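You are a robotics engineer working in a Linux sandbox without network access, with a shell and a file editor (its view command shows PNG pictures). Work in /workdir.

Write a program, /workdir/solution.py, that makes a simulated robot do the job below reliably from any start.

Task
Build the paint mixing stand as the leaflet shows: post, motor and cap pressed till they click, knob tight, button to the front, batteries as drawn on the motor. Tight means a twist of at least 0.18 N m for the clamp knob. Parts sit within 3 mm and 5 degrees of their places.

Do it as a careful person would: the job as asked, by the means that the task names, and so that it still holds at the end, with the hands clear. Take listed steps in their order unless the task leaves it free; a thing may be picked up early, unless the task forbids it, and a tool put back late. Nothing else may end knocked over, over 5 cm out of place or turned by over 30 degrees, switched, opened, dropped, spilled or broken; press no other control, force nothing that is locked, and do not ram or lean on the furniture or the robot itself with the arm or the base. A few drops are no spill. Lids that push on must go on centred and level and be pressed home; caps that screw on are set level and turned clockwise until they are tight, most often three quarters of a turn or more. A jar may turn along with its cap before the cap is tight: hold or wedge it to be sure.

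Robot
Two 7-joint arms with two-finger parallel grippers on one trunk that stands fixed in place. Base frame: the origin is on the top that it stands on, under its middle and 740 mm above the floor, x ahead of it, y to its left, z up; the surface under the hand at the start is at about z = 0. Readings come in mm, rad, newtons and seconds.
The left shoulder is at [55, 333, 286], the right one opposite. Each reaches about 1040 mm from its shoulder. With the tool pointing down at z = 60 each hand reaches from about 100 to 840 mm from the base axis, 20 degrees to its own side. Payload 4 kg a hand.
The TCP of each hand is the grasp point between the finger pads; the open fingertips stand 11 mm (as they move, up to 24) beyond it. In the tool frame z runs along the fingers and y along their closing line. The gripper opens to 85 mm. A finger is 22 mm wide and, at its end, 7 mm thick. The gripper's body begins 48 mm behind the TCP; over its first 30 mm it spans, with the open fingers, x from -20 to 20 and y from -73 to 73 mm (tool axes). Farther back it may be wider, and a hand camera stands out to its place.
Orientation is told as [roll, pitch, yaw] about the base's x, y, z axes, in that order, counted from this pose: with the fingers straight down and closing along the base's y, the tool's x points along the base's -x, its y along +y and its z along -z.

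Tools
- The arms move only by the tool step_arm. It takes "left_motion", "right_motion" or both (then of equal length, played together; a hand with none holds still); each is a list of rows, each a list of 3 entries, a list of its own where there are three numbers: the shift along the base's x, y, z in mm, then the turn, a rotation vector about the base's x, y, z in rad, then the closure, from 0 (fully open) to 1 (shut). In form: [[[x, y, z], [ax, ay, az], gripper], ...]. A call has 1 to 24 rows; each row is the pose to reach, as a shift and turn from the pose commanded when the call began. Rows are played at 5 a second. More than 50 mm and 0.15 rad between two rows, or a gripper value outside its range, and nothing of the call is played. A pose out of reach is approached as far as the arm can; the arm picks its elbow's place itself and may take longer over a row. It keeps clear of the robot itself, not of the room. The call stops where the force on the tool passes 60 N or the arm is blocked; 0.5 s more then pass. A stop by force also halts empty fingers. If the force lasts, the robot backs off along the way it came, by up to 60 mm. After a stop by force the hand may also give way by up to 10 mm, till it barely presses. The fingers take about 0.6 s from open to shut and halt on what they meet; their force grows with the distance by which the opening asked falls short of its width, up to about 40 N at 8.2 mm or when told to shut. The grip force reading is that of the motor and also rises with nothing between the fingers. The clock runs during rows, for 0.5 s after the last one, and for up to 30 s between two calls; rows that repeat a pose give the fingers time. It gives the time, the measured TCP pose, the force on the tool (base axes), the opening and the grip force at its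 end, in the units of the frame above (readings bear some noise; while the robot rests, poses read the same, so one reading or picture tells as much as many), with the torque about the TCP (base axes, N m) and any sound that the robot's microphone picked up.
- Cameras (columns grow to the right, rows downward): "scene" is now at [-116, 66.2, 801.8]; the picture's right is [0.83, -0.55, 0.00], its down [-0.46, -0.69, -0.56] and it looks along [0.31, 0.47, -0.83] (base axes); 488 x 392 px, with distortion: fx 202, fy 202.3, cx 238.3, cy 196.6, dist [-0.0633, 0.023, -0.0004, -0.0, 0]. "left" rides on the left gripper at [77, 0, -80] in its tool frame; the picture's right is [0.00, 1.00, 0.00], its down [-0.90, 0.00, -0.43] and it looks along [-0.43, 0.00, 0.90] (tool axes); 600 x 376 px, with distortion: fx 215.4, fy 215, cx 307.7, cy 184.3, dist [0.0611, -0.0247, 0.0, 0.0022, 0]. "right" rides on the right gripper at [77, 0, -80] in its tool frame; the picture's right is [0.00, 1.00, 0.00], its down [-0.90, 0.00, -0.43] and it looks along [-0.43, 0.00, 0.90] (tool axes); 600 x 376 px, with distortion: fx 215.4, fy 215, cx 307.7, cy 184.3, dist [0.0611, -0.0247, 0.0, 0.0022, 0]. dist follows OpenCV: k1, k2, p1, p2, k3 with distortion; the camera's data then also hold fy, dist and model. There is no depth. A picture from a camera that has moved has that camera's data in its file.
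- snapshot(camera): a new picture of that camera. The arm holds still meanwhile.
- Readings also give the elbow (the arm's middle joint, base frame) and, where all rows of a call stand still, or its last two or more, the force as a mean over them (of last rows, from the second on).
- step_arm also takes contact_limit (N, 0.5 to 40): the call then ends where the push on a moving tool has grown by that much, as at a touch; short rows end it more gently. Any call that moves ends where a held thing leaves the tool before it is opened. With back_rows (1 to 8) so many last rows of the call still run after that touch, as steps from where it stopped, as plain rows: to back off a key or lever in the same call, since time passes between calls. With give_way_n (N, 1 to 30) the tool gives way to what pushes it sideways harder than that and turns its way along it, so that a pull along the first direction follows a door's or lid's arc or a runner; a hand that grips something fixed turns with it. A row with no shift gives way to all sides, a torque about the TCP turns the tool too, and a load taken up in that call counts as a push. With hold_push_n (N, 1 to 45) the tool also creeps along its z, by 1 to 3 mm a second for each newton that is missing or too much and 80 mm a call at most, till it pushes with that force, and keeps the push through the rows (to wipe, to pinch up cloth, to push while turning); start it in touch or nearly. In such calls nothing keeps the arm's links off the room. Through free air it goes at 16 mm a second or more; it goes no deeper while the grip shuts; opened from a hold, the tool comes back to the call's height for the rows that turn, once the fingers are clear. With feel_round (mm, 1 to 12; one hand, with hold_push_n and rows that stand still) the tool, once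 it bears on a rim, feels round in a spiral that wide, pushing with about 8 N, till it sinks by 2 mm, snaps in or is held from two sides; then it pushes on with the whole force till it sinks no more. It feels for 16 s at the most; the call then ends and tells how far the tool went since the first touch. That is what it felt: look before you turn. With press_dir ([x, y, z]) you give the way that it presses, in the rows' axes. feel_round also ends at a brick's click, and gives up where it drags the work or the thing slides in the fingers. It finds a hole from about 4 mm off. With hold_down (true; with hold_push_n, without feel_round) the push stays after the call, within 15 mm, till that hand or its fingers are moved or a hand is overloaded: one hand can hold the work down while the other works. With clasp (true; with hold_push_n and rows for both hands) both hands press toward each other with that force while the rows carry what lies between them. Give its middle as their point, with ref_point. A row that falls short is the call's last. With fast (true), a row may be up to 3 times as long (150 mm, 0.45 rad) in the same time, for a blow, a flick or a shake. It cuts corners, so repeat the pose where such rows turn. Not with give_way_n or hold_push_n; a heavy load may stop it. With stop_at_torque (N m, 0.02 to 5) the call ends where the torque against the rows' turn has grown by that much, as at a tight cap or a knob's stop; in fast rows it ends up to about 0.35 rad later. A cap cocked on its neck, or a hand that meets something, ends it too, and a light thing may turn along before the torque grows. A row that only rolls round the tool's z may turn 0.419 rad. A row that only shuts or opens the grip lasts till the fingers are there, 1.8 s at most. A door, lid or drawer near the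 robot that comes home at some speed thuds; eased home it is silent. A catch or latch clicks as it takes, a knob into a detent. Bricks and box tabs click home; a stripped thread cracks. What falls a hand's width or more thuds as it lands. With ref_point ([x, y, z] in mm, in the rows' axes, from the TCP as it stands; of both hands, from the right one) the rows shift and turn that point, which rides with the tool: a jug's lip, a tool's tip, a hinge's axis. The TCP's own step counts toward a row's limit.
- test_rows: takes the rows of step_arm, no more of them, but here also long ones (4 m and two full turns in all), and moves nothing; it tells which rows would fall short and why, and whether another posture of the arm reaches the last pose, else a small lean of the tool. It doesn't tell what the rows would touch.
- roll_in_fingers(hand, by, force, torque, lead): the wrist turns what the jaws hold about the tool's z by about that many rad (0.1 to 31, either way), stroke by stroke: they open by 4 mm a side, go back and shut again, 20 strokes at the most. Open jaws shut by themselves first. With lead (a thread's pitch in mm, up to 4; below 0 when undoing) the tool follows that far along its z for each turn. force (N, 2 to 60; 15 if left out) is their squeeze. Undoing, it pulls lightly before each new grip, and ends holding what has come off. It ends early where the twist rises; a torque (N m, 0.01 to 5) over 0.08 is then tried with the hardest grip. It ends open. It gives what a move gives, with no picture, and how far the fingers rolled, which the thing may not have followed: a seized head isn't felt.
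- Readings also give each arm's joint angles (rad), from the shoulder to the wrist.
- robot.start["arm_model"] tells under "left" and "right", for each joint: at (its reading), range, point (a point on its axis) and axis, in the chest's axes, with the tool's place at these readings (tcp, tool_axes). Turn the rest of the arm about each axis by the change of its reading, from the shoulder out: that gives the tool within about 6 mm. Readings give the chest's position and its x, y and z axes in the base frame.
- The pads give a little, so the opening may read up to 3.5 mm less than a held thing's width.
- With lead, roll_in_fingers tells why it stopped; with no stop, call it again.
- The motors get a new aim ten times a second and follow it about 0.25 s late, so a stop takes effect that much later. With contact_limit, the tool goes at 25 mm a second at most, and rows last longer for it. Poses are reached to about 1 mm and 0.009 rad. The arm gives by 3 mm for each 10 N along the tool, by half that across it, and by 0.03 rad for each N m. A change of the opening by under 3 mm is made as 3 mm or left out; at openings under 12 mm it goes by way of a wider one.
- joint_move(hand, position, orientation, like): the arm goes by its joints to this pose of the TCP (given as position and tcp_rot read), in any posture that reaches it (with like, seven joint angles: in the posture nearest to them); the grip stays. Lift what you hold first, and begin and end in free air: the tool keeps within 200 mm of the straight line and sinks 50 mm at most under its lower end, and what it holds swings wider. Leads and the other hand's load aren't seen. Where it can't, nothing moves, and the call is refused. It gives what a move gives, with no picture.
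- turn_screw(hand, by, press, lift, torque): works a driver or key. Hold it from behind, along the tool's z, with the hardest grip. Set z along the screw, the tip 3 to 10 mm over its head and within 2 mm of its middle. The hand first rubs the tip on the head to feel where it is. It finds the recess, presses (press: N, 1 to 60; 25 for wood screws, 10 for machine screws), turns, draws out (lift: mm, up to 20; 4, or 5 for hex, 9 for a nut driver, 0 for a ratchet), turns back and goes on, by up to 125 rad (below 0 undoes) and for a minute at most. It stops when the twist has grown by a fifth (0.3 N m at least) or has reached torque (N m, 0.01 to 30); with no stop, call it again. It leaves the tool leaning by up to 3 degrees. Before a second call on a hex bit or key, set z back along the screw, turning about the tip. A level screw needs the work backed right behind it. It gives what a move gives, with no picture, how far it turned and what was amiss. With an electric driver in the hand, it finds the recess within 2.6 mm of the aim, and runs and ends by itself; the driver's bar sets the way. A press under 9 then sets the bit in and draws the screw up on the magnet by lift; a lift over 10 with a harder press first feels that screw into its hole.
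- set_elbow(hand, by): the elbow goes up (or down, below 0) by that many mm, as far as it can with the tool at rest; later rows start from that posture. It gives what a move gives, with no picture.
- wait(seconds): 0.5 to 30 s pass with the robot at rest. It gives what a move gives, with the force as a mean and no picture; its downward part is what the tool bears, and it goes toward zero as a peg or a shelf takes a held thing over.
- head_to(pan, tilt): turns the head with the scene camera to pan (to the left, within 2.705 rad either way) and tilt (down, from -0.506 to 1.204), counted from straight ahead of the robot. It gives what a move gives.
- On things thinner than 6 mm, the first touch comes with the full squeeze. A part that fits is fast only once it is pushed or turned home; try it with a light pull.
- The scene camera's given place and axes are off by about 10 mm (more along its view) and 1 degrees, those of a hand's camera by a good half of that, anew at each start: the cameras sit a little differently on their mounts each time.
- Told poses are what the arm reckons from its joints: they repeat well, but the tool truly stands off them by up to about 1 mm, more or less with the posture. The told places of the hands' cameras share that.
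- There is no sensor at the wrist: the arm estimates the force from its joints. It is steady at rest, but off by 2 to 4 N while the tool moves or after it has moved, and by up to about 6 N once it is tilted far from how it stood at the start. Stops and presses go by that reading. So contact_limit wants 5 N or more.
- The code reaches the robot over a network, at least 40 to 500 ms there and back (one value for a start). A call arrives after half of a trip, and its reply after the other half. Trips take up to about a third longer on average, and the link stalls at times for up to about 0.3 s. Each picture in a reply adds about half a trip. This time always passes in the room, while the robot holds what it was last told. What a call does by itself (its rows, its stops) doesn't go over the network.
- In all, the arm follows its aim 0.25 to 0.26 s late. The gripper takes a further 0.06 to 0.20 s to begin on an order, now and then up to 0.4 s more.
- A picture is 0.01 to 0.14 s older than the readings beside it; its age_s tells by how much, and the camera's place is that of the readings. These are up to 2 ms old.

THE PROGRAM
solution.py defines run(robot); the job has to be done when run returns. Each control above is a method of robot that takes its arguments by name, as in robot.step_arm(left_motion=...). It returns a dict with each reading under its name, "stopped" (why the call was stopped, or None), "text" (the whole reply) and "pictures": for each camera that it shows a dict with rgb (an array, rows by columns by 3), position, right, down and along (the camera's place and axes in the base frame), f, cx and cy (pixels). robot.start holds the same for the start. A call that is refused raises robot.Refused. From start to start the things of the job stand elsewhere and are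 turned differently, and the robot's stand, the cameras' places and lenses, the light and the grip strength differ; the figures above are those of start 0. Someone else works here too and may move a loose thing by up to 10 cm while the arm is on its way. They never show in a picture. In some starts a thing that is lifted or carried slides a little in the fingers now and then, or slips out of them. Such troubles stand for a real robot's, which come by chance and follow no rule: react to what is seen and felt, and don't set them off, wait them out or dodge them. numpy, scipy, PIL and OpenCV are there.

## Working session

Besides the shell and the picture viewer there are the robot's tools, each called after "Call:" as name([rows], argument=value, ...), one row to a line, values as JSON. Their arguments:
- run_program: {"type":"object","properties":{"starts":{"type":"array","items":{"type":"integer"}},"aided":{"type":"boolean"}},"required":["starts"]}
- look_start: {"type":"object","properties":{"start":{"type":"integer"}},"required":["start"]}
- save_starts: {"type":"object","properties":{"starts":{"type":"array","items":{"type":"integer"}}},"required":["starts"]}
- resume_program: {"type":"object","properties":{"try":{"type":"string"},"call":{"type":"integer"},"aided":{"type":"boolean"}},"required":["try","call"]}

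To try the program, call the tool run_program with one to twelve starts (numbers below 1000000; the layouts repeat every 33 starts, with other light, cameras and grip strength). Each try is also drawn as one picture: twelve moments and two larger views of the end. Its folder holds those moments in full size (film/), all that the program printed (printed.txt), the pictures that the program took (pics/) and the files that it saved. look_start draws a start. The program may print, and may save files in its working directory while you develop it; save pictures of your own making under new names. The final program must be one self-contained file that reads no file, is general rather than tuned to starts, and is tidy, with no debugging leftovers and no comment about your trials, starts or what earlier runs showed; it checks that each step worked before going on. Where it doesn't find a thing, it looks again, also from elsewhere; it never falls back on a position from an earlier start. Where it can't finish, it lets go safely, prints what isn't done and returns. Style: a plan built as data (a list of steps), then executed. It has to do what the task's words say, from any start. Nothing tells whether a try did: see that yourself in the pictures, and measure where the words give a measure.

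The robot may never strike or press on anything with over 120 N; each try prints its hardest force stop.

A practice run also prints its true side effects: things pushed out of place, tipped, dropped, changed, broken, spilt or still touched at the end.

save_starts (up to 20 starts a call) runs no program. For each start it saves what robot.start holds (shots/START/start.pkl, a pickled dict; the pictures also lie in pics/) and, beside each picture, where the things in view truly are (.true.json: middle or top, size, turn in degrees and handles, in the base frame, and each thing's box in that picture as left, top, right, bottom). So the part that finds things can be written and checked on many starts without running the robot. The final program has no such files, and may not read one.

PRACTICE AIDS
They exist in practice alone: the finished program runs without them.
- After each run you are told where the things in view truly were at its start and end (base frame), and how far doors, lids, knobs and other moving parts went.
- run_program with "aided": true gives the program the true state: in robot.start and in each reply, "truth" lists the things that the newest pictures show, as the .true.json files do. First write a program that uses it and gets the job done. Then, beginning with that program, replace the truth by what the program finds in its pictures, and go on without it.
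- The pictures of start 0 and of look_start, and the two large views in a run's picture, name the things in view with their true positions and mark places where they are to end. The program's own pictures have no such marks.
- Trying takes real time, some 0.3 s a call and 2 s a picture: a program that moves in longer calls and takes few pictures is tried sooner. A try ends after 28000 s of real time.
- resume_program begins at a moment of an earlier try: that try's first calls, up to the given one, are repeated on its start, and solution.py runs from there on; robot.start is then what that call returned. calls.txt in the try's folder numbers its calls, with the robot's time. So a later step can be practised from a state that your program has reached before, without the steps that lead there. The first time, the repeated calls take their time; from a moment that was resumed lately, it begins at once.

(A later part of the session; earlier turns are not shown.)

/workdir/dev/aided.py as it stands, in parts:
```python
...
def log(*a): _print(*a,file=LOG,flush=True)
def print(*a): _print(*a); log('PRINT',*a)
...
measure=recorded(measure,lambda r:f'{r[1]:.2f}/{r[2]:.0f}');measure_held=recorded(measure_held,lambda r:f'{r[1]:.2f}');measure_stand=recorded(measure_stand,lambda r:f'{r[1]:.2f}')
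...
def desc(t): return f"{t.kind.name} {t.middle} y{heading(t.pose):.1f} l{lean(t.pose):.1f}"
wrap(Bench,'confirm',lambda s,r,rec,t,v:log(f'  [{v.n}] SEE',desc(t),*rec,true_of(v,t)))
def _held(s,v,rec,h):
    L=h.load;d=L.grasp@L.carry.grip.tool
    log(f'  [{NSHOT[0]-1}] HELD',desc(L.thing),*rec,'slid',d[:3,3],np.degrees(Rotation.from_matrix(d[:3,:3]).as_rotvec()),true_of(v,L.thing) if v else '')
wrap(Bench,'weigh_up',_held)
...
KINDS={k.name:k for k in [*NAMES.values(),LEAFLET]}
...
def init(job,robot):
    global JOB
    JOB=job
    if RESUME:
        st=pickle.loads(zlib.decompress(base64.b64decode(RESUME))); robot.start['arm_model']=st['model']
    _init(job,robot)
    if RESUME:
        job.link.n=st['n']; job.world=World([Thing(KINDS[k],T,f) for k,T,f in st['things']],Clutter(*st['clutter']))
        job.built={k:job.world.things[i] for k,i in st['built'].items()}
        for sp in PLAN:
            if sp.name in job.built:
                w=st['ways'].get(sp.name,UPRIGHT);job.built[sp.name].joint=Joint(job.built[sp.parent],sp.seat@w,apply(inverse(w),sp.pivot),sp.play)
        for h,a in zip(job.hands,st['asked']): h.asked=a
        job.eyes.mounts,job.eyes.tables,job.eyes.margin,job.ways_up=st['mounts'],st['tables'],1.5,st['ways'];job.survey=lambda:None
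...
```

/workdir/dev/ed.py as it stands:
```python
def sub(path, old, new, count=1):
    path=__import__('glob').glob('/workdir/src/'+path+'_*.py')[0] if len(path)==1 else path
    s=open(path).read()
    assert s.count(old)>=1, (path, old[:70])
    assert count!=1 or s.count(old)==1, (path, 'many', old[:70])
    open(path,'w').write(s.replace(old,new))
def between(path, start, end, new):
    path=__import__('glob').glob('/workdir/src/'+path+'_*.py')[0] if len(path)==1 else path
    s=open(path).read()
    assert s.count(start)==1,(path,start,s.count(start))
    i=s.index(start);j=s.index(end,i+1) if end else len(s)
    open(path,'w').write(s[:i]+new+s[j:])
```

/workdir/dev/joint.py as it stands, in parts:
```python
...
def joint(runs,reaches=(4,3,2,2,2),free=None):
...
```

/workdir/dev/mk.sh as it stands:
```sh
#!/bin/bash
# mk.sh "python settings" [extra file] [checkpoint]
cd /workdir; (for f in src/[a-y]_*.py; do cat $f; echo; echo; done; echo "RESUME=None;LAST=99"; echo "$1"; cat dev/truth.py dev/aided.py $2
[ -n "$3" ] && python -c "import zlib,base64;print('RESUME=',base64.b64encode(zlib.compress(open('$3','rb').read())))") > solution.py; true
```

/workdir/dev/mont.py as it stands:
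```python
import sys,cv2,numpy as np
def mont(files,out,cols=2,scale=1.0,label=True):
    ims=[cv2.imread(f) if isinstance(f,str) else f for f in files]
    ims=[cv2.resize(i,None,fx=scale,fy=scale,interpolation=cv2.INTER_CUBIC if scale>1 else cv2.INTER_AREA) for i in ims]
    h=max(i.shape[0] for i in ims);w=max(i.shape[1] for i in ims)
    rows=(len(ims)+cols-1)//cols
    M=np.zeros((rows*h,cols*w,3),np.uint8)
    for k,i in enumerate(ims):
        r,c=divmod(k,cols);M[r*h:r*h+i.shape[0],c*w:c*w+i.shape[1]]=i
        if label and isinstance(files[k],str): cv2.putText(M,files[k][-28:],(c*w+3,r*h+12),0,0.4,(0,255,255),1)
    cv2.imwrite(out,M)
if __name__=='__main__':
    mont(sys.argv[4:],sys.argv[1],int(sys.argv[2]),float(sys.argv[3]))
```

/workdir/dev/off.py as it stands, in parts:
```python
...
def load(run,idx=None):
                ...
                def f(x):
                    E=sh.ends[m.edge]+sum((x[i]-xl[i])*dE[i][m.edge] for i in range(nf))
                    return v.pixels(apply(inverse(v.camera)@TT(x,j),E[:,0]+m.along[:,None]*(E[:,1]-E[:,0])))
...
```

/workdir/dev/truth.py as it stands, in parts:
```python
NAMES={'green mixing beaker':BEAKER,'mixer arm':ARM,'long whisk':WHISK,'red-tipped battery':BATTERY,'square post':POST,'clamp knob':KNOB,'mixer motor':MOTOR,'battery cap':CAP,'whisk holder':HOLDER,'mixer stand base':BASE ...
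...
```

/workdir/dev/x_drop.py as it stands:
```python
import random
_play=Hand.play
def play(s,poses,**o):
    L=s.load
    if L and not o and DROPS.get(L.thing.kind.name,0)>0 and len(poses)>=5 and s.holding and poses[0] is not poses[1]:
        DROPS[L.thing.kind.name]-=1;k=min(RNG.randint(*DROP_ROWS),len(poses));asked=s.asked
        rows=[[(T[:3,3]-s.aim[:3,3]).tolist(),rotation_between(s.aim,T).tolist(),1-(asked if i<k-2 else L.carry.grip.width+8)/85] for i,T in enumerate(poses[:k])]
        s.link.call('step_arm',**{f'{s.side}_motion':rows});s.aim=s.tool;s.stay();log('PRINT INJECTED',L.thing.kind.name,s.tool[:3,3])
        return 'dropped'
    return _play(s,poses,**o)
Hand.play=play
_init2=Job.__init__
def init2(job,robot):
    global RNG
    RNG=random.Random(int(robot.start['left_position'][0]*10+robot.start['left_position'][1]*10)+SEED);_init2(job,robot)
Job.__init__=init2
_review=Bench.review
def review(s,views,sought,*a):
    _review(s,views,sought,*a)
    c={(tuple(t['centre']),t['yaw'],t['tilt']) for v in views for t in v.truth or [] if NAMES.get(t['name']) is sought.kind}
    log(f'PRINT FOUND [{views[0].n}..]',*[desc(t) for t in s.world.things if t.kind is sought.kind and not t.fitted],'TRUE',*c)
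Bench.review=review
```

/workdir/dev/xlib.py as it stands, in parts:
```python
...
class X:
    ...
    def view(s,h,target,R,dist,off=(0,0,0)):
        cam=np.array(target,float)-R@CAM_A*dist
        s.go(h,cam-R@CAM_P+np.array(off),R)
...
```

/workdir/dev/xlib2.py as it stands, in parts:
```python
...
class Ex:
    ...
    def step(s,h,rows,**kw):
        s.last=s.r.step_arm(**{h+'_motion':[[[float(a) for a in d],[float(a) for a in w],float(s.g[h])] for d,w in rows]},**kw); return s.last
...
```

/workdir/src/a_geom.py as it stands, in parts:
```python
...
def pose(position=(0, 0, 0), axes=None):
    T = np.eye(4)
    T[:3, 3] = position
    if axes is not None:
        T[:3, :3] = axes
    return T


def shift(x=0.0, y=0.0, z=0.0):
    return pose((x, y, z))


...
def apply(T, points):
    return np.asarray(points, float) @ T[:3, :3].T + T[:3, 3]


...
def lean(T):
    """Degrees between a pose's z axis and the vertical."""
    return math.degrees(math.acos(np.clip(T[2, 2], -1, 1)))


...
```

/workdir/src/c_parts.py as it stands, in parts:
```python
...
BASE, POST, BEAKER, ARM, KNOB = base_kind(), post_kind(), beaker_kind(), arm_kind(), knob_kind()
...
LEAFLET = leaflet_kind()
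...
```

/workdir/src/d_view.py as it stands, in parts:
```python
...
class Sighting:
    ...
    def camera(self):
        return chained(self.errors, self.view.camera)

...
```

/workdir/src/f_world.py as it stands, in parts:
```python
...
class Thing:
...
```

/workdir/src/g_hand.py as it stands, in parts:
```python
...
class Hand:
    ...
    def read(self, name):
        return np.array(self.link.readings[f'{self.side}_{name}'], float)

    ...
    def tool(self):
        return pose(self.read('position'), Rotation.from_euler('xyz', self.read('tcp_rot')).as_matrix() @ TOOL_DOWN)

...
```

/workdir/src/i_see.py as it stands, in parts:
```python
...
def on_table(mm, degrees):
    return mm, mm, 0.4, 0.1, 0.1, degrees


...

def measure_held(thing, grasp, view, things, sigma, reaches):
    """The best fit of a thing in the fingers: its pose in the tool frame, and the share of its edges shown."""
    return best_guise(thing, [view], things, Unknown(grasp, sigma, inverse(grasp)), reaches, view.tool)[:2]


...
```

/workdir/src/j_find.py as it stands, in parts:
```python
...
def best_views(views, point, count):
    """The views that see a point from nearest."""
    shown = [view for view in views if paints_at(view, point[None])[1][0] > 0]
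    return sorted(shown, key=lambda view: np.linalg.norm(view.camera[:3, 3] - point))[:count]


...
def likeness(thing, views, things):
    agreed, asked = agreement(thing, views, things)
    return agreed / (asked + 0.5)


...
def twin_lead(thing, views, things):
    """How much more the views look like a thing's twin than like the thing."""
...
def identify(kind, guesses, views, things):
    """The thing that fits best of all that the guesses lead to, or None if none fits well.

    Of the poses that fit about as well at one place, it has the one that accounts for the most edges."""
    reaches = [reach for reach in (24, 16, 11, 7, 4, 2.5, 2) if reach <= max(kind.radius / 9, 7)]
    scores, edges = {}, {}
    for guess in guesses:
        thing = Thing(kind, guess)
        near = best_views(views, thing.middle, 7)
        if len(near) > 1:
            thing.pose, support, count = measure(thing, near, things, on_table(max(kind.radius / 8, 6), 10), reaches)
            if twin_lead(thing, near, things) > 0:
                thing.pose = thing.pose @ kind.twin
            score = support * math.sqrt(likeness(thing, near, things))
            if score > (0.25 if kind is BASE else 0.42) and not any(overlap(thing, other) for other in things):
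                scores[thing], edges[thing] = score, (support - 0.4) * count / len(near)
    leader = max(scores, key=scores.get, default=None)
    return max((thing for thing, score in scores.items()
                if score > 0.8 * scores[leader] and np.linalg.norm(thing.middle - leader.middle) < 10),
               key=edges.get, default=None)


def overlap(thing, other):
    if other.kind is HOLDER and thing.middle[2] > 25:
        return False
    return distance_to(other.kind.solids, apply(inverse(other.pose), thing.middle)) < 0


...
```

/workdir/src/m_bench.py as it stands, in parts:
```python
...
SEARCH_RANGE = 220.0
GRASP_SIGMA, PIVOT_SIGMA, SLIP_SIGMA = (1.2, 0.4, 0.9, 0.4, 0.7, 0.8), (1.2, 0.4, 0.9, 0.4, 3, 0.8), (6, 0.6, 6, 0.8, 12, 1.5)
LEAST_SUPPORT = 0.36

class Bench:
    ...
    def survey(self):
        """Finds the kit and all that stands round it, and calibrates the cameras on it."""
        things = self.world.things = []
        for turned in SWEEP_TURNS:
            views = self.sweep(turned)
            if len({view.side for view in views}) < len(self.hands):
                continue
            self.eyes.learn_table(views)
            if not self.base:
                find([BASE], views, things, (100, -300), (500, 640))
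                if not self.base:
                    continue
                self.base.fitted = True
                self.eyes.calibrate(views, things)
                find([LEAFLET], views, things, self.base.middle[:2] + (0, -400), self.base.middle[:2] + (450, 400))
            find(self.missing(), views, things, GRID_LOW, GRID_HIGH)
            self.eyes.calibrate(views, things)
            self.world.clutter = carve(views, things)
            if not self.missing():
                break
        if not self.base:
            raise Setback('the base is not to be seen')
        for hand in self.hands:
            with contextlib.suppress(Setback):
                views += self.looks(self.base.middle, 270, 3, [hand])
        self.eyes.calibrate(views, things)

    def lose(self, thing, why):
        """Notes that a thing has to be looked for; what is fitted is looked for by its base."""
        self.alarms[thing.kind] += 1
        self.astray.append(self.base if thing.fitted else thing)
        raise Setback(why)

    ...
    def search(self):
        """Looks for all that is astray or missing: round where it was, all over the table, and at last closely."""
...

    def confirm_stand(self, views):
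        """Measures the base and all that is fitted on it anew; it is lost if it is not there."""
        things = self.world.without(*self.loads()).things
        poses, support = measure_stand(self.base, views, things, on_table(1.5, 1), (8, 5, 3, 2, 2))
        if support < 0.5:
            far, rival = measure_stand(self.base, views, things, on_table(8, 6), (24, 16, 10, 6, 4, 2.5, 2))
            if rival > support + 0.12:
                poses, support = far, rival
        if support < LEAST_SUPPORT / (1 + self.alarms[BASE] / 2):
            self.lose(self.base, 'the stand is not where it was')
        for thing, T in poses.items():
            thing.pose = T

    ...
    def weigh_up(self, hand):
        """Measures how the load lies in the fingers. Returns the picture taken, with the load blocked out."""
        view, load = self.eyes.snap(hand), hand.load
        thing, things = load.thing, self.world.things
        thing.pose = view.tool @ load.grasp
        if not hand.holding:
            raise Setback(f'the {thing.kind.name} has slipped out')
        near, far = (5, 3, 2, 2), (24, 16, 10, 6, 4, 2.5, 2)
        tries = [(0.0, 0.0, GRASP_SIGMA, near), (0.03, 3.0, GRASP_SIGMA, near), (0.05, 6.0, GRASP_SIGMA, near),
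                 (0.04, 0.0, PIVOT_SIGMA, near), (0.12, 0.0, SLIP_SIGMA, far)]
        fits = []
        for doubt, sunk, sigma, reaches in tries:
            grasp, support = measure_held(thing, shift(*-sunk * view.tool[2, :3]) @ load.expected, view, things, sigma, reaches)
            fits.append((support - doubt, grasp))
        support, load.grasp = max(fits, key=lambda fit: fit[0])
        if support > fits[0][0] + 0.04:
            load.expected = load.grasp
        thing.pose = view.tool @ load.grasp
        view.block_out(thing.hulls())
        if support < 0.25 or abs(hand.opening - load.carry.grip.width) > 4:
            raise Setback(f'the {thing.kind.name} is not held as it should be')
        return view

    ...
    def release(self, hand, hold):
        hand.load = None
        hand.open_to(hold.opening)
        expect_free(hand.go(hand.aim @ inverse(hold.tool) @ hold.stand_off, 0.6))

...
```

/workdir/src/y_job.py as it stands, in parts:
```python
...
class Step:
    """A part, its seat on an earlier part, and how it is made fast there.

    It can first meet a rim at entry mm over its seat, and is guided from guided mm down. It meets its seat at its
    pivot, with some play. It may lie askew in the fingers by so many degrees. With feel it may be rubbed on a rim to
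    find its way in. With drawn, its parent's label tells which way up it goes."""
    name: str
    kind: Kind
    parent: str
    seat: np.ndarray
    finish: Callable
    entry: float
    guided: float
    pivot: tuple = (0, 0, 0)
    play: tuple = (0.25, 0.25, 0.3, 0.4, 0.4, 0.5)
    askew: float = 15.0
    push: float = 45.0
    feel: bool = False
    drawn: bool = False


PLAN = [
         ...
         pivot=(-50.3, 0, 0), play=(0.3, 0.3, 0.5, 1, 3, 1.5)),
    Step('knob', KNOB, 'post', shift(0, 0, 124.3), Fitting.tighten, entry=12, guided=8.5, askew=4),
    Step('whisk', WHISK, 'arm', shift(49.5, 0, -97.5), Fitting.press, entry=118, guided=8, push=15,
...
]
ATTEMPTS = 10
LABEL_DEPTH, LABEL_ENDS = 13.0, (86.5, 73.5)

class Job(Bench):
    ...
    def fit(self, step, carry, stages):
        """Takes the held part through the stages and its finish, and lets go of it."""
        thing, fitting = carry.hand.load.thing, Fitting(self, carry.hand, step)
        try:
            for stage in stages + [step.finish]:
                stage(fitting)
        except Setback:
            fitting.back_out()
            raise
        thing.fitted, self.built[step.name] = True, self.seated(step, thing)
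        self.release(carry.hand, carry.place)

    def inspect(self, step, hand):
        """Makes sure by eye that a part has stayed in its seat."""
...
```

```bash
cd /workdir && cat dev/sh.py | head -20; python dev/sh.py 021_start41 34,35 2 1.2; ls runs/021_start41 runs/021_start41/film; grep -n "^11[5-8]" runs/021_start41/calls.txt | cut -c1-400; L=runs/021_start41/log.txt; n=$(grep -n "hand met something" $L | cut -d: -f1); sed -n "$((n+1)),$((n+30))p" $L | cut -c1-180 | grep -v "^#1[23]. t... step_ l [0-9]*  \[" 
```

```text
# sh.py run idx,idx cols scale [kinds to draw|-] [crop x0,y0,x1,y1]
exec(open('dev/off.py').read())
idx=eval('['+sys.argv[2]+']');ims=[]
for v in load(sys.argv[1],idx):
    names=sys.argv[5].split(',') if len(sys.argv)>5 else []
    L=v.d['load']
    items=[(t.kind.shape,t.pose) for t in v.things if (t.kind.name in names or 'all' in names) and not (L and L[0]==t.kind.name and not t.fitted)]
    if L and (L[0] in names or 'all' in names): items.append((KINDS[L[0]].shape,v.tool@L[1]))
    box=list(map(int,sys.argv[6].split(','))) if len(sys.argv)>6 else [0,0,600,376]
    ims.append(draw(v,items,k=float(sys.argv[4]),box=box,gain=1.2))
mont(ims,'dev/m.png',int(sys.argv[3]))
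runs/021_start41:
calls.txt
ck_arm.pkl
ck_beaker.pkl
ck_cap.pkl
ck_knob.pkl
ck_left_battery.pkl
ck_motor.pkl
ck_post.pkl
ck_right_battery.pkl
ck_whisk.pkl
film
film.png
log.txt
pics
printed.txt
shots.bin
solution.py

runs/021_start41/film:
00_0s.png
01_26s.png
02_68s.png
03_123s.png
04_183s.png
05_226s.png
06_318s.png
07_393s.png
08_597s.png
09_749s.png
10_988s.png
11_1059s.png
115:115 266.7 s step_arm
116:116 266.8 s snapshot
117:117 268.9 s step_arm
118:118 270.5 s step_arm
#119 t272 step_ l 4  [-28.4 495.5 199.3] [  0.2 -29.7  -9.1] F [-0.4  2.1 -1.6] w 56.0 0.0
#123 t280 joint l   [129.1 549.2 253.2] [   0.3  -28.  -150.1] F [ 5.2  1.2 -1.1] w 84.8 0.1
WORLD base [294.2 325.   24. ] y-89.9 l0.0 | leaflet [569.5 290.  131.3] y-88.6 l0.0 | holder [365.7  93.2  74. ] y-90.9 l0.0 | motor [261.2 467.4  19.9] y-111.1 l99.2 | beaker [29
PLAN arm  l30/30:2.7 0s
#131 t302 joint l   [-64.3 470.7  93.6] [ -0.3 -30.   -8. ] F [0.4 0.4 0.7] w 56.0 0.1
  [40] SEE arm [-12.8 464.2  10.2] y-8.2 l0.0 0.51/99 0.51/99 TRUE [-23.0, 466.0, 10.0] -8.0 0 0.0
#133 t304 step_ l 3 {'contact_limit': 9} [-39.7 467.4  55.3] [  0.1 -29.9  -8.2] F [-1.   2.1  0.8] w 56.0 0.0
  [41] SEE arm [-12.8 464.3  10.2] y-8.1 l0.0 0.50/125 0.51/124 TRUE [-23.0, 466.0, 10.0] -8.0 0 0.0
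#135 t306 step_ l 3 {'contact_limit': 9} [-24.4 465.8  28.5] [  0.1 -29.9  -8.2] F [-1.7  2.7 -2. ] w 56.0 0.1
  [42] HELD arm [-12.  464.7  40.1] y-8.0 l0.3 0.46 0.43 0.26 0.44 0.44 slid [-0.4  0.3  0.3] [ 0.1 -0.1  0.4] TRUE [-24.0, 467.0, 40.0] -8.0 0 30.0
#140 t315 step_ l 3  [294.5 347.7 197.4] [  0.  -29.9 -89.6] F [ 2.7  3.2 -1.3] w 42.0 50.9
#141 t316 step_ l 3  [294.2 347.9 218.1] [  0.1 -29.9 -89.7] F [-0.9  1.5 -2.5] w 42.0 50.2
#142 t318 step_ l 4  [333.9 347.7 218. ] [  0.  -29.9 -89.7] F [ 3.3  2.2 -3.6] w 42.0 50.9
  [43] HELD arm [334.7 335.7 197.5] y-89.5 l2.0 0.37 0.41 0.26 0.37 0.42 slid [0.7 0.6 1.4] [-0.3  1.8 -0. ] TRUE [334.0, 346.0, 200.0] -90.0 0 190.0
#144 t320 step_ l 6  [253.7 347.  218.4] [ -0.2 -30.1 -89.4] F [ 2.7  0.7 -1.1] w 42.0 51.1
  [44] HELD arm [254.3 334.7 200.5] y-89.6 l1.2 0.37 0.35 0.29 0.38 0.38 slid [ 0.4  0.6 -0.5] [ 0.  -1.1  0. ] TRUE [254.0, 345.0, 200.0] -90.0 0 189.0
  [44] STAND 2 0.59 base [-0.5  0.8 -0.2] l0.0/0 post [-0.2 -0.1 -0. ] l0.1/0
#146 t322 step_ l 7  [294.6 346.8 189.3] [  0.1 -29.1 -90.2] F [ 1.9  2.4 -0.7] w 42.0 51.0
  [45] HELD arm [295.  333.2 171.6] y-90.4 l0.5 0.42 0.39 0.28 0.41 0.37 slid [-1.1  0.4 -0.2] [ 0.1 -1.4  0.2] TRUE [295.0, 345.0, 171.0] -91.0 1 160.0
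  [45] STAND 3 0.57 base [-0.5  0.9 -0.1] l0.0/0 post [-0.2  0.  -0. ] l0.1/0
#148 t324 step_ l 3  [294.4 348.6 184.9] [ -0.2 -28.7 -89.5] F [-0.1  2.2 -2.2] w 42.0 51.0
```

View /workdir/dev/m.png

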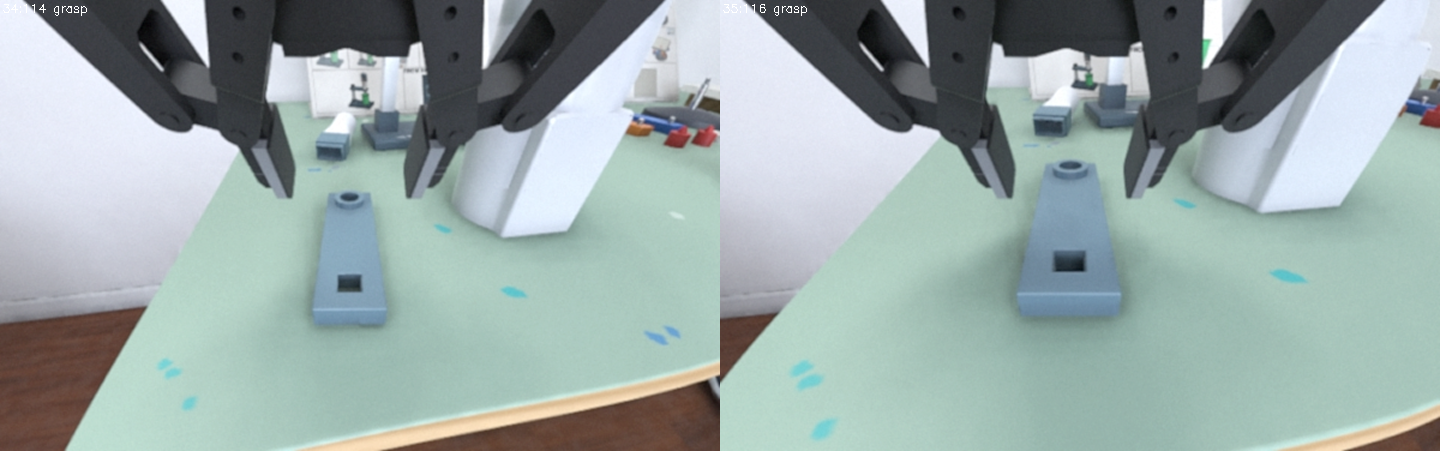

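```bash
cd /workdir && cat > dev/r14.py <<'E'
exec(open('dev/off.py').read())
V=load('021_start41',range(36,46));
th=[t for t in V[4].things if t.kind is ARM][0];others=[t for t in V[4].things if t is not th]
print(th.middle,[np.round(v.camera[:3,3]) for v in V[:4]])
for views in (V[:4],V[4:5],V[5:6]):
    out=[]
    for d in ((0,0),(-9,0),(9,0),(0,9),(0,-9)):
        t=Thing(ARM,th.pose@shift(*d));T,s,c=measure(t,views,others,on_table(3,3),(5,3,2,2));out.append(f"{apply(T,ARM.middle)[:2].round()} {s:.2f}")
    print(*out,sep=' | ')
for v in V[6:]:
    name,grasp,exp=v.d['load'];out=[]
    for d in (0,-10,10):
        g,s=measure_held(Thing(ARM,v.tool@exp),exp@shift(d),v,[t for t in v.things if t.kind is not ARM],(2.5,.4,1.5,.4,2,.8),(5,3,2,2));out.append(f"{apply(v.tool@g,ARM.middle).round()} {s:.2f}")
    g,s=measure_held(Thing(ARM,v.tool@exp),exp,v,[t for t in v.things if t.kind is not ARM],SLIP_SIGMA,(24,16,10,6,4,2.5,2));out.append(f"far {apply(v.tool@g,ARM.middle).round()} {s:.2f}")
    print(v.n,*out,[t['centre'] for t in v.truth if t['name']=='mixer arm'],sep=' | ')
E
python dev/r14.py; L=runs/021_start41/log.txt; grep -n "HELD arm\|enter arm\|PRINT" $L | cut -c1-190 | sed -n 5,14p;  L=runs/021_start40/log.txt; a=$(grep -n "CHECKPOINT motor" $L | cut -d: -f1); b=$(grep -n "CHECKPOINT left" $L | cut -d: -f1); sed -n "$a,${b}p" $L | grep -v "^#\|WORLD\|STAND" | cut -c1-200
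```

```text
[-14.52 463.94  10.25] [array([-114.,  566.,  345.]), array([224., 605., 296.]), array([-13., 425., 372.]), array([ 22., 721., 297.])]
[-16. 464.] 0.62 | [-23. 465.] 0.78 | [-10. 463.] 0.59 | [-13. 474.] 0.31 | [-16. 455.] 0.31
[-13. 464.] 0.51 | [-23. 466.] 0.77 | [ -9. 464.] 0.41 | [-12. 470.] 0.26 | [-14. 455.] 0.23
[-13. 464.] 0.50 | [-23. 466.] 0.78 | [ -7. 463.] 0.35 | [-12. 472.] 0.24 | [-14. 454.] 0.20
42 | [-12. 465.  41.] 0.45 | [-23. 466.  40.] 0.81 | [ -2. 463.  40.] 0.34 | far [-12. 465.  40.] 0.44 | [[-24.0, 467.0, 40.0]]
43 | [334. 335. 200.] 0.37 | [334. 346. 200.] 0.60 | [334. 325. 199.] 0.34 | far [333. 337. 203.] 0.42 | [[334.0, 346.0, 200.0]]
44 | [254. 335. 201.] 0.38 | [254. 345. 200.] 0.67 | [254. 325. 199.] 0.33 | far [254. 331. 200.] 0.38 | [[254.0, 345.0, 200.0]]
45 | [295. 333. 172.] 0.41 | [295. 345. 171.] 0.67 | [295. 324. 170.] 0.26 | far [294. 336. 174.] 0.37 | [[295.0, 345.0, 171.0]]
146:  [45] HELD arm [295.  333.2 171.6] y-90.4 l0.5 0.42 0.39 0.28 0.41 0.37 slid [-1.1  0.4 -0.2] [ 0.1 -1.4  0.2] TRUE [295.0, 345.0, 171.0] -91.0 1 160.0
156:  [46] HELD arm [334.9 337.2 195.3] y-89.9 l3.5 0.39 0.45 0.27 0.39 0.40 slid [0.6 0.5 1.2] [-0.4  2.2 -0. ] TRUE [335.0, 347.0, 198.0] -90.0 2 186.0
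158:  [47] HELD arm [254.4 336.  196.8] y-90.2 l1.1 0.40 0.42 0.28 0.40 0.40 slid [0.2 0.5 0. ] [ 0.2 -0.3  0.2] TRUE [255.0, 347.0, 198.0] -90.0 2 185.0
161:  [48] HELD arm [294.8 334.8 170.4] y-89.8 l0.9 0.38 0.40 0.26 0.38 0.37 slid [0.4 0.5 0.4] [0.2 0.5 0.1] TRUE [295.0, 346.0, 171.0] -90.0 1 160.0
211:  [49] HELD arm [333.3 344.8 201.7] y-91.6 l2.2 0.26 0.41 0.39 0.27 0.58 slid [ 7.   0.  -8.5] [2.6 0.5 0.3] TRUE [335.0, 345.0, 199.0] -90.0 3 185.0
213:  [50] HELD arm [252.9 344.9 202.6] y-91.5 l2.2 0.58 0.54 0.27 0.59 0.58 slid [ 7.1 -0.  -8.9] [2.7 0.4 0.3] TRUE [254.0, 345.0, 199.0] -90.0 3 185.0
216:  [51] HELD arm [295.  334.3 169.9] y-90.2 l0.5 0.60 0.60 0.32 0.60 0.60 slid [ 7.2  0.  -8.3] [2.5 1.  0.3] TRUE [297.0, 334.0, 167.0] -89.0 4 152.0
222:  enter arm proud 5.9 off [-0.4 -0.9]
238:PRINT arm: the arm is not in its seat
262:  [61] HELD arm [293.7 333.1 138. ] y-90.0 l5.2 0.70 0.69 0.60 0.78 0.80 slid [0.7 0.4 3.9] [ 0.4 -5.  -0. ] TRUE [295.0, 334.0, 138.0] -90.0 6 121.0
CHECKPOINT motor 207 cpu 55
PLAN motor  r1/1:3.2 l42/57:2.3 r0/0:3.2 30s
  [55] SEE motor [264.3 280.4  19.9] y-109.4 l99.2 0.73/88 0.73/88 TRUE [265.0, 281.0, 19.0] -109.0 99 -8.0
  [56] SEE motor [264.8 280.   19.9] y-109.5 l99.2 0.70/117 0.70/117 TRUE [265.0, 281.0, 19.0] -109.0 99 -8.0
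  [57] HELD motor [264.4 279.7  49.5] y-109.2 l97.8 0.80 0.69 0.69 0.80 0.65 slid [ 0.3  0.5 -0.4] [-0.2 -1.3 -0.3] TRUE [265.0, 280.0, 49.0] -109.0 99 23.0
  [58] HELD motor [255.  -54.8  47.9] y-60.5 l96.0 0.86 0.63 0.63 0.87 0.88 slid [1.4 0.6 0.2] [-0.1 -4.4 -0.1] TRUE [255.0, -54.0, 48.0] -60.0 97 23.0
  [59] SEE motor [254.5 -54.5  19.9] y-60.0 l99.2 0.74/88 0.74/88 TRUE [254.0, -54.0, 19.0] -60.0 99 -8.0
PLAN motor  l42/57:2.3 r0/0:3.2 15s
  [60] SEE motor [254.5 -53.8  19.9] y-59.7 l99.2 0.85/113 0.85/113 TRUE [254.0, -54.0, 19.0] -60.0 99 -8.0
  [61] SEE motor [254.5 -54.   19.9] y-59.8 l99.2 0.77/122 0.77/123 TRUE [254.0, -54.0, 19.0] -60.0 99 -8.0
  [62] HELD motor [254.  -54.3  50.6] y-59.6 l98.5 0.73 0.73 0.72 0.73 0.73 slid [ 0.1 -0.1 -0.2] [ 0.1 -0.6 -0.2] TRUE [254.0, -54.0, 49.0] -59.0 99 22.0
  [63] HELD motor [192.  273.7  80.1] y-60.1 l3.5 0.57 0.56 0.31 0.65 0.65 slid [ 1.  -0.1  0.9] [ 0.1 -4.1  0.2] TRUE [191.0, 273.0, 80.0] -60.0 3 28.0
  [64] SEE motor [196.1 275.8  51. ] y-59.9 l0.0 0.72/98 0.73/112 TRUE [195.0, 275.0, 51.0] -60.0 0 0.0
PLAN motor  r0/0:3.2 0s
  [65] SEE motor [196.3 275.1  51. ] y-60.2 l0.0 0.90/81 0.90/81 TRUE [195.0, 275.0, 51.0] -60.0 0 0.0
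  [66] SEE motor [196.4 274.6  51. ] y-60.2 l0.0 0.88/109 0.88/109 TRUE [195.0, 275.0, 51.0] -60.0 0 0.0
  [67] HELD motor [195.5 274.4  80.1] y-59.2 l0.2 0.31 0.25 0.27 0.31 0.41 slid [-1.2  0.   0.8] [ 0.2  0.  -1.1] 
PRINT motor: the motor is not held as it should be
  [68] HELD motor [196.9 275.   81.5] y-60.2 l0.3 0.31 0.25 0.27 0.32 0.42 slid [-1.1  0.1  0.6] [ 0.2  0.  -1. ] 
  [69] SEE motor [184.6 292.1  51. ] y-61.9 l0.0 0.38/67 0.86/80 TRUE [184.0, 292.0, 51.0] -62.0 0 0.0
PRINT motor: the motor is not where it was
PLAN motor  r0/0:2.4 0s
  [74] SEE motor [184.8 292.5  51. ] y-62.0 l0.0 0.89/79 0.88/80 TRUE [184.0, 292.0, 51.0] -62.0 0 0.0
  [75] SEE motor [184.5 292.3  51. ] y-61.6 l0.0 0.87/110 0.87/110 TRUE [184.0, 292.0, 51.0] -62.0 0 0.0
  [76] HELD motor [186.1 292.7  80.8] y-59.9 l0.7 0.26 0.23 0.26 0.27 0.29 slid [0.4 0.3 0.9] [ 0.   0.9 -1.7] TRUE [187.0, 292.0, 53.0] -62.0 9 -1.0
PRINT motor: a move was stopped: stopped in row 1 (right hand): the held thing left the tool; the commanded pose is now the measured one
PLAN motor  l30/30:2.7 l0/0:3.3 13s
  [84] SEE motor [183.3 298.8  51. ] y-62.3 l0.0 0.88/79 0.88/79 TRUE [183.0, 299.0, 51.0] -62.0 0 0.0
  [85] SEE motor [183.4 298.8  51. ] y-62.3 l0.0 0.82/110 0.82/110 TRUE [183.0, 299.0, 51.0] -62.0 0 0.0
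  [86] HELD motor [183.5 300.9  76.1] y-61.7 l1.0 0.28 0.27 0.34 0.28 0.40 slid [ 3.4 -0.4  4.1] [ 0.3 -0.2 -1.2] 
PRINT motor: the motor is not held as it should be
  [87] HELD motor [191.2 303.1  81. ] y-61.0 l18.1 0.28 0.29 0.32 0.28 0.41 slid [-2.1 -0.4  7. ] [ 0.6 18.  -2.4] 
  [88] SEE motor [187.9 307.5  51. ] y-60.2 l0.0 0.30/75 0.87/86 TRUE [187.0, 307.0, 51.0] -60.0 0 0.0
PRINT motor: the motor is not where it was
PLAN motor  l45/45:2.6 l0/0:3.3 14s
  [96] SEE motor [187.4 307.6  51. ] y-60.8 l0.0 0.81/89 0.81/90 TRUE [187.0, 307.0, 51.0] -60.0 0 0.0
  [97] SEE motor [188.1 307.5  51. ] y-59.8 l0.0 0.73/97 0.73/97 TRUE [187.0, 307.0, 51.0] -60.0 0 0.0
  [98] HELD motor [187.8 306.8  80.4] y-60.1 l0.4 0.69 0.43 0.40 0.68 0.69 slid [-0.6 -0.1  0.8] [-0.3 -0.   0.3] TRUE [187.0, 307.0, 81.0] -60.0 0 29.0
  [99] HELD motor [254.6 -55.4  80.5] y-60.1 l0.3 0.71 0.41 0.34 0.71 0.71 slid [-0.8 -0.   0.8] [-0.2  0.2  0.3] TRUE [255.0, -55.0, 81.0] -60.0 0 30.0
  [100] SEE motor [255.1 -53.8  51. ] y-59.9 l0.0 0.79/89 0.80/89 TRUE [254.0, -54.0, 51.0] -60.0 0 0.0
PLAN motor  l0/0:3.3 0s
  [101] SEE motor [255.1 -53.6  51. ] y-59.8 l0.0 0.90/81 0.90/81 TRUE [254.0, -54.0, 51.0] -60.0 0 0.0
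  [102] SEE motor [254.8 -54.   51. ] y-60.2 l0.0 0.83/118 0.82/118 TRUE [254.0, -54.0, 51.0] -60.0 0 0.0
PRINT motor: a move was stopped: stopped in row 3 (left hand): the held thing left the tool; the commanded pose is now the measured one
PLAN motor  r0/0:3.3 0s
  [110] SEE motor [261.9 -63.7  51. ] y-61.9 l0.0 0.84/80 0.83/80 TRUE [261.0, -64.0, 51.0] -62.0 0 0.0
  [111] SEE motor [262.3 -63.8  51. ] y-62.0 l0.0 0.83/109 0.83/109 TRUE [261.0, -64.0, 51.0] -62.0 0 0.0
  [112] HELD motor [262.6 -64.2  81.5] y-61.8 l0.1 0.85 0.85 0.42 0.85 0.86 slid [0.2 0.4 0.2] [-0.1  0.2 -0.2] TRUE [262.0, -64.0, 82.0] -62.0 0 30.0
  [113] HELD motor [292.5  44.9 251.1] y-91.4 l0.5 0.37 0.54 0.91 0.38 0.91 slid [-0.3  0.5  6.9] [-0.   0.5 -0. ] TRUE [292.0, 45.0, 252.0] -91.0 0 201.0
  [114] HELD motor [294.2 125.6 250.9] y-91.1 l0.3 0.91 0.91 0.41 0.91 0.91 slid [-0.2  0.6  6.7] [-0.   0.5  0.2] TRUE [294.0, 126.0, 252.0] -91.0 0 200.0
  [115] HELD motor [293.4  84.8 229.8] y-91.0 l0.2 0.89 0.88 0.40 0.89 0.89 slid [-0.3  0.6  6.9] [0.  0.6 0.1] TRUE [293.0, 86.0, 231.0] -91.0 0 180.0
  hold_on motor proud 0.1 off [0.2 0.2]
  enter motor proud 0.1 off [0.2 0.2]
  hold_on motor proud 0.0 off [0.3 0.1]
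  hold_on motor proud -0.2 off [0.2 0.1]
  hold_on motor proud -1.2 off [0.4 0.2]
  [116] SITS motor 0.92/87 [ 0.1 -0.2  0.4] [0.1 0.2 0. ] TRUE [292.0, 85.0, 194.0] -91.0 0 143.0
CHECKPOINT left battery 410 cpu 172
```

```bash
cd /workdir && L=runs/021_start40/log.txt; for k in 66 75 85 102 111; do n=$(grep -n "\[$k\] SEE" $L | cut -d: -f1); sed -n "$((n+1)),$((n+8))p" $L | grep "^#\|PRINT" | cut -c1-150; echo; done; python dev/sh.py 021_start40 66,67,86,87 4 0.8
```

```text
#252 t775 step_ r 3 {'contact_limit': 9} [196.8 274.7  91.8] [   0.     0.  -150.3] F [ 0.  -1.2  1.1] w 56.4 0.1
#253 t776 step_ r 2  [196.8 275.   92.3] [   0.     0.1 -150.3] F [ 0.1 -0.9  1.5] w 42.2 48.8
#254 t778 step_ r 3  [196.5 274.9 122.3] [   0.     0.1 -150.3] F [ 0.7 -0.5 -2.7] w 37.7 48.1
PRINT motor: the motor is not held as it should be
#256 t781 step_ r 2  [197.8 275.4 123.6] [   0.     0.1 -151.2] F [-0.4 -0.7 -2.4] w 37.7 48.8
#258 t783 step_ r 3 {'contact_limit': 8} [197.5 275.3 119.3] [   0.     0.  -151.2] F [-0.6  0.2  0.5] w 37.7 48.8 stopped in row 2 (right 

#279 t830 step_ r 3 {'contact_limit': 9} [185.  292.5  91.1] [  -0.1   -0.4 -151.7] F [-1.1 -0.5  2.3] w 56.4 0.1
#280 t832 step_ r 2  [185.1 292.6  91.8] [  -0.2   -0.3 -151.7] F [-1.2 -0.2  3. ] w 42.2 49.1
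#281 t833 step_ r 3  [185.3 292.4 123.2] [  -0.2   -0.3 -151.6] F [ 1.5 -0.4 -2.3] w 40.1 2.1
#283 t834 step_ r 19  [184.6 292.4 127.3] [   0.2   -0.2 -151.7] F [ 1.2 -0.1  0.5] w 22.4 0.1 stopped in row 1 (right hand): the held thing left the 
PRINT motor: a move was stopped: stopped in row 1 (right hand): the held thing left the tool; the commanded pose is now the measured one
#284 t836 step_ r 2  [185.1 292.3 127.4] [   0.2   -0.2 -151.7] F [ 1.3 -0.1 -0.8] w 56.4 0.1
#285 t838 step_ r 5  [254.  290.2 187.4] [   0.2   -0.2 -151.6] F [-1.1 -0.3 -1.3] w 56.4 0.1

#313 t932 step_ l 3 {'contact_limit': 9} [192.1 304.   97. ] [  -0.1  -30.  -152.5] F [ 0.5 -0.7  0.2] w 56.4 0.1
#314 t934 step_ l 2  [192.2 304.1  97.2] [  -0.1  -29.9 -152.5] F [ 0.3 -0.5  0.5] w 42.2 48.7
#315 t935 step_ l 3  [191.9 304.1 127.1] [  -0.1  -29.9 -152.5] F [-0.4 -2.5 -0.8] w 37.7 29.8
PRINT motor: the motor is not held as it should be
#317 t938 step_ l 2  [191.9 302.4 132.5] [   0.9  -29.9 -153.5] F [-0.2 -0.1 -0.6] w 37.7 48.6
#319 t940 step_ l 7 {'contact_limit': 8} [193.4 303.6 125.3] [   1.4  -34.8 -154.2] F [-0.1 -2.3  0. ] w 37.7 49.1 stopped in row 4 (left h

#360 t1040 step_ l 3 {'contact_limit': 9} [254.3 -54.1  92.2] [   0.2    0.  -150.1] F [-1.2  0.2  2. ] w 55.8 0.1
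#361 t1041 step_ l 2  [254.3 -54.1  92.4] [   0.2    0.  -150.1] F [-1.1  0.2  2.6] w 42.2 49.1
#362 t1043 step_ l 3  [255.8 -55.5 126.8] [   0.9    0.  -150.1] F [-1.5 -0.9  0.4] w 21.8 0.1 stopped in row 3 (left hand): the held thing left the t
PRINT motor: a move was stopped: stopped in row 3 (left hand): the held thing left the tool; the commanded pose is now the measured one
#363 t1045 step_ l 2  [255.8 -55.5 126.6] [   0.8    0.  -150.1] F [-1.4 -0.9  0.3] w 55.8 0.2
#364 t1046 step_ l 3  [255.7 -55.7 186.5] [   0.9    0.1 -150.1] F [ 0.   0.7 -1.4] w 55.8 0.1
#365 t1048 step_ l 6  [286.6  -3.3 326.5] [   0.   -14.1 -119.8] F [-1.1 -1.1  0.2] w 85.3 0.1
#367 t1053 step_ l 18  [ 287.  -109.2  325.7] [ -0.1 -13.9 119.8] F [0.4 0.7 0.6] w 85.3 0.1

#390 t1117 step_ r 3 {'contact_limit': 9} [262.2 -64.   92.3] [  -0.2   -0.4 -152. ] F [-0.2  0.   1. ] w 56.4 0.1
#391 t1119 step_ r 2  [262.2 -64.   92.5] [  -0.2   -0.3 -152. ] F [-0.1  0.   1.5] w 42.2 49.5
#392 t1120 step_ r 3  [262.3 -64.  123.1] [  -0.2   -0.3 -152. ] F [ 0.1 -1.  -3.1] w 42.2 49.0
#394 t1125 step_ r 16  [293.   85.4 284.1] [ -0.4  -0.3 179.1] F [ 0.6 -0.1 -1.2] w 42.2 48.7
#395 t1126 step_ r 3  [293.5  85.5 299.7] [  0.    0.  178.6] F [-0.4 -0.4 -1.6] w 42.2 49.6
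#396 t1128 step_ r 4  [292.4  45.4 299.4] [  0.    0.  178.6] F [ 0.4  0.3 -1. ] w 42.2 48.3
```

View /workdir/dev/m.png

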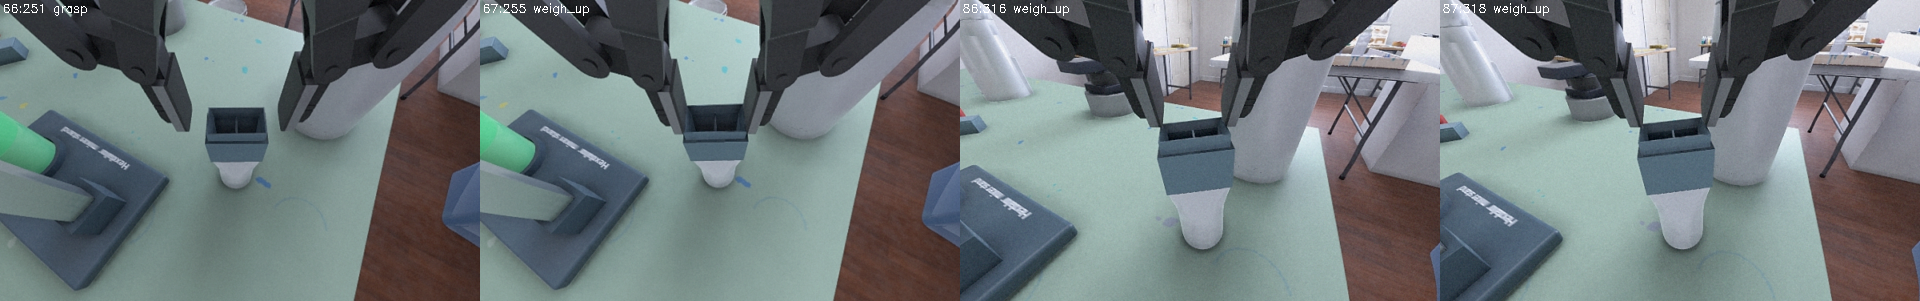

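```bash
cd /workdir && python - <<'E'
exec(open('dev/ed.py').read())
sub('i','''def measure_held(''','''def second_opinion(thing, views, things, support):
    """A thing's pose and support, or those of a clearly better fit beside it: like edges side by side mislead."""
    others = [other for other in things if other is not thing]
    level_axes = thing.pose[:3, :3].T[np.argsort(np.abs(thing.pose[2, :3]))[:2]] * (1, 1, 0)
    starts = [Thing(thing.kind, shift(*step * axis) @ thing.pose) for axis in level_axes for step in (-15, -8, 8, 15)]
    T, rival, _ = max((measure(start, views, others, on_table(3, 3), (7, 5, 3, 2, 2)) for start in starts),
                      key=lambda fit: fit[1])
    return (T, rival) if rival > support + 0.1 else (thing.pose, support)


def measure_held(''')
between('j','    scores, edges = {}, {}','def overlap','''    scores, edges = {}, {}
    for guess in guesses:
        thing = Thing(kind, guess)
        near = best_views(views, thing.middle, 7)
        if len(near) > 1:
            thing.pose, support, count = measure(thing, near, things, on_table(max(kind.radius / 8, 6), 10), reaches)
            if twin_lead(thing, near, things) > 0:
                thing.pose = thing.pose @ kind.twin
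            like = math.sqrt(likeness(thing, near, things))
            if support < 0.7 and support * like > 0.3 and kind is not LEAFLET:
                thing.pose, support = second_opinion(thing, near, things, support)
                like = math.sqrt(likeness(thing, near, things))
            if support * like > (0.25 if kind is BASE else 0.42) and not any(overlap(thing, other) for other in things):
                scores[thing], edges[thing] = support * like, (support - 0.4) * count / len(near)
    leader = max(scores, key=scores.get, default=None)
    return max((thing for thing, score in scores.items()
                if score > 0.8 * scores[leader] and np.linalg.norm(thing.middle - leader.middle) < 10),
               key=edges.get, default=None)


''')
between('m','        things = self.world.things\n        near, support','    def confirm_stand','''        things, before = self.world.things, thing.middle
        near, support, count = measure(thing, [view], things, on_table(1.5, 2), (5, 3, 2, 2))
        far, rival, _ = measure(thing, [view], things, on_table(8, 10), (20, 13, 8, 5, 3, 2))
        if count > 4:
            thing.pose, support = (far, rival) if rival > support + 0.12 else (near, support)
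            if support < 0.6 and count > 40:
                thing.pose, support = second_opinion(thing, [view], things, support)
            if np.linalg.norm(thing.middle - before) > 8 or support < LEAST_SUPPORT / (1 + self.alarms[thing.kind] / 2):
                self.lose(thing, f'the {thing.kind.name} is not where it was')

''')
between('m','        near, far = (5, 3, 2, 2)','        thing.pose = view.tool @ load.grasp\n        view.block_out','''        fits = []
        for guesses in (GRASP_GUESSES, SLIP_GUESSES):
            for doubt, sunk, aside, sigma, reaches in guesses:
                start = shift(*aside * X - sunk * view.tool[2, :3]) @ load.expected
                grasp, support = measure_held(thing, start, view, things, sigma, reaches)
                fits.append((support - doubt, grasp))
            support, load.grasp = max(fits, key=lambda fit: fit[0])
            if support > 0.5:
                break
        if support > fits[0][0] + 0.04:
            load.expected = load.grasp
''')
between('m','GRASP_SIGMA, PIVOT_SIGMA','LEAST_SUPPORT =','''
# How a load may lie in the fingers: the doubt in it, mm sunk, mm aside, sigma in the tool frame, pixels to search.
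FIRM, PIVOTED, SLID = (1.2, 0.4, 0.9, 0.4, 0.7, 0.8), (1.2, 0.4, 0.9, 0.4, 3, 0.8), (6, 0.6, 6, 0.8, 12, 1.5)
GRASP_GUESSES = ([(doubt, sunk, 0, FIRM, (5, 3, 2, 2)) for doubt, sunk in ((0, 0), (0.03, 3), (0.05, 6))]
                 + [(0.04, 0, 0, PIVOTED, (5, 3, 2, 2)), (0.12, 0, 0, SLID, (24, 16, 10, 6, 4, 2.5, 2))])
SLIP_GUESSES = [(0.15, sunk, aside, SLID, (10, 6, 4, 2.5, 2)) for sunk in (-7, 0, 8, 16, 24) for aside in (-10, 0, 10)]
''')
sub('y','''find its way in. With drawn, its parent's label tells which way up it goes."""''','''find its way in. With drawn, its parent's label tells which way up it goes. It may clamp an earlier part."""''')
sub('y','''    drawn: bool = False
''','''    drawn: bool = False
    clamps: str = None
''')
sub('y',"guided=8.5, askew=4),","guided=8.5, askew=4, clamps='arm'),")
sub('y','ATTEMPTS = 10\n','ATTEMPTS = 16\nCLAMPED_PLAY = (0.3, 0.3, 0.3, 0.4, 0.4, 1.5)\n')
sub('y','''        self.release(carry.hand, carry.place)

    def inspect''','''        if step.clamps:
            self.built[step.clamps].joint.play = CLAMPED_PLAY
        self.release(carry.hand, carry.place)

    def inspect''')
sub('dev/aided.py',"        for h,a in zip(job.hands,st['asked'])","        if 'knob' in job.built: job.built['arm'].joint.play=CLAMPED_PLAY\n        for h,a in zip(job.hands,st['asked'])")
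sub('dev/aided.py',"lambda s,r,rec,t,v:log(f'  [{v.n}] SEE',desc(t),*rec,","lambda s,r,rec,t,v:log(f'  [{v.n}] SEE',desc(t),*rec[:2],*(['2nd',max(rec[2:])] if rec[2:] else []),")
sub('dev/aided.py',"desc(L.thing),*rec,'slid'","desc(L.thing),*rec[:5],*(['2nd',max(rec[5:])] if rec[5:] else []),'slid'")
E
cat > dev/r15.py <<'E'
exec(open('dev/off.py').read())
# replay weigh_up on logged views
class H: pass
for run,idx in (('021_start41',[42,43,45]),('021_start40',[67,68,76,86,87,113])):
  for v in load(run,idx):
    name,grasp,exp=v.d['load'];k=KINDS[name];th=Thing(k,v.tool@grasp);things=[t for t in v.things if t.kind is not k];fits=[];t0=time.process_time()
    for guesses in (GRASP_GUESSES, SLIP_GUESSES):
        for doubt, sunk, aside, sigma, reaches in guesses:
            start = shift(*aside * X - sunk * v.tool[2, :3]) @ exp
            g, s = measure_held(th, start, v, things, sigma, reaches);fits.append((s - doubt, g,sunk,aside))
        s,g,a,b=max(fits,key=lambda f:f[0])
        if s>0.5: break
    T=v.tool@g;print(run,v.n,name,'%.2f'%s,a,b,apply(T,k.middle).round(),'lean %.0f'%lean(T),[(t['centre'],t['tilt']) for t in v.truth if NAMES.get(t['name']) is k],'%.1fs'%(time.process_time()-t0))
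E
python dev/r15.py; ls dev
```

```text
021_start41 42 arm 0.66 0 10 [-23. 466.  40.] lean 0 [([-24.0, 467.0, 40.0], 0)] 0.4s
021_start41 43 arm 0.55 8 0 [334. 346. 199.] lean 1 [([334.0, 346.0, 200.0], 0)] 0.4s
021_start41 45 arm 0.52 8 0 [295. 345. 171.] lean 0 [([295.0, 345.0, 171.0], 1)] 0.4s
021_start40 67 motor 0.75 8 10 [196. 276.  55.] lean 2 [([195.0, 277.0, 54.0], 2)] 0.2s
021_start40 68 motor 0.75 8 10 [198. 277.  56.] lean 2 [([196.0, 277.0, 56.0], 2)] 0.2s
021_start40 76 motor 0.40 24 10 [186. 296.  50.] lean 2 [([187.0, 292.0, 53.0], 9)] 0.3s
021_start40 86 motor 0.63 24 10 [191. 308.  54.] lean 5 [([191.0, 308.0, 54.0], 5)] 0.3s
021_start40 87 motor 0.62 24 10 [192. 305.  59.] lean 4 [([191.0, 305.0, 59.0], 4)] 0.3s
021_start40 113 motor 0.86 6 0 [292.  45. 251.] lean 1 [([292.0, 45.0, 252.0], 0)] 0.1s
aided.py
ba.py
ba_004_start1.pkl
c1.py
c2.py
c3.py
c4.py
cal012.pkl
cal_014_start13.pkl
cal_014_start22.pkl
cal_014_start26.pkl
cal_016_start0.pkl
cal_016_start1.pkl
cal_016_start10.pkl
cal_016_start11.pkl
cal_016_start2.pkl
cal_016_start3.pkl
cal_016_start4.pkl
cal_016_start5.pkl
cal_016_start6.pkl
cal_016_start7.pkl
cal_016_start8.pkl
cal_016_start9.pkl
cov.py
e1.py
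e2.py
e3.py
e4.py
e5.py
e6.py
ed.py
ehead.py
emodels.py
f1.py
f2.py
f3.py
fake.py
g1.py
g2.py
joint.py
k1.py
k2.py
k3.py
k4.py
k5.py
k6.py
k7.py
lay.py
list.py
list.txt
m.png
m2.png
maps.py
mk.sh
mont.py
o1.txt
o2.txt
off.py
ortho.py
p1.py
p2.py
p3.py
p4.py
p5.py
p6.py
q1.py
q2.py
q3.py
q4.py
q5.py
q6.py
r1.py
r10.py
r11.py
r12.py
r13.py
r14.py
r15.py
r2.py
r3.py
r4.py
r5.py
r6.py
r7.py
r8.py
r9.py
sh.py
sum.sh
sv.txt
t1.py
t2.py
truth.py
w1.py
w_start0.pkl
w_start1.pkl
w_start10.pkl
w_start11.pkl
w_start13.pkl
w_start2.pkl
w_start22.pkl
w_start26.pkl
w_start3.pkl
w_start4.pkl
w_start5.pkl
w_start6.pkl
w_start7.pkl
w_start8.pkl
w_start9.pkl
x0.py
x1.py
x_drop.py
x_land.py
xlib.py
xlib2.py
```

```bash
cd /workdir && dev/mk.sh "DROPS={'battery':3,'cap':1,'whisk':1,'knob':1};SEED=0;DROP_ROWS=(3,6)" dev/x_drop.py && rm -rf runs/00*/pics runs/01[0-6]*/pics
```

```text
(no output)
```

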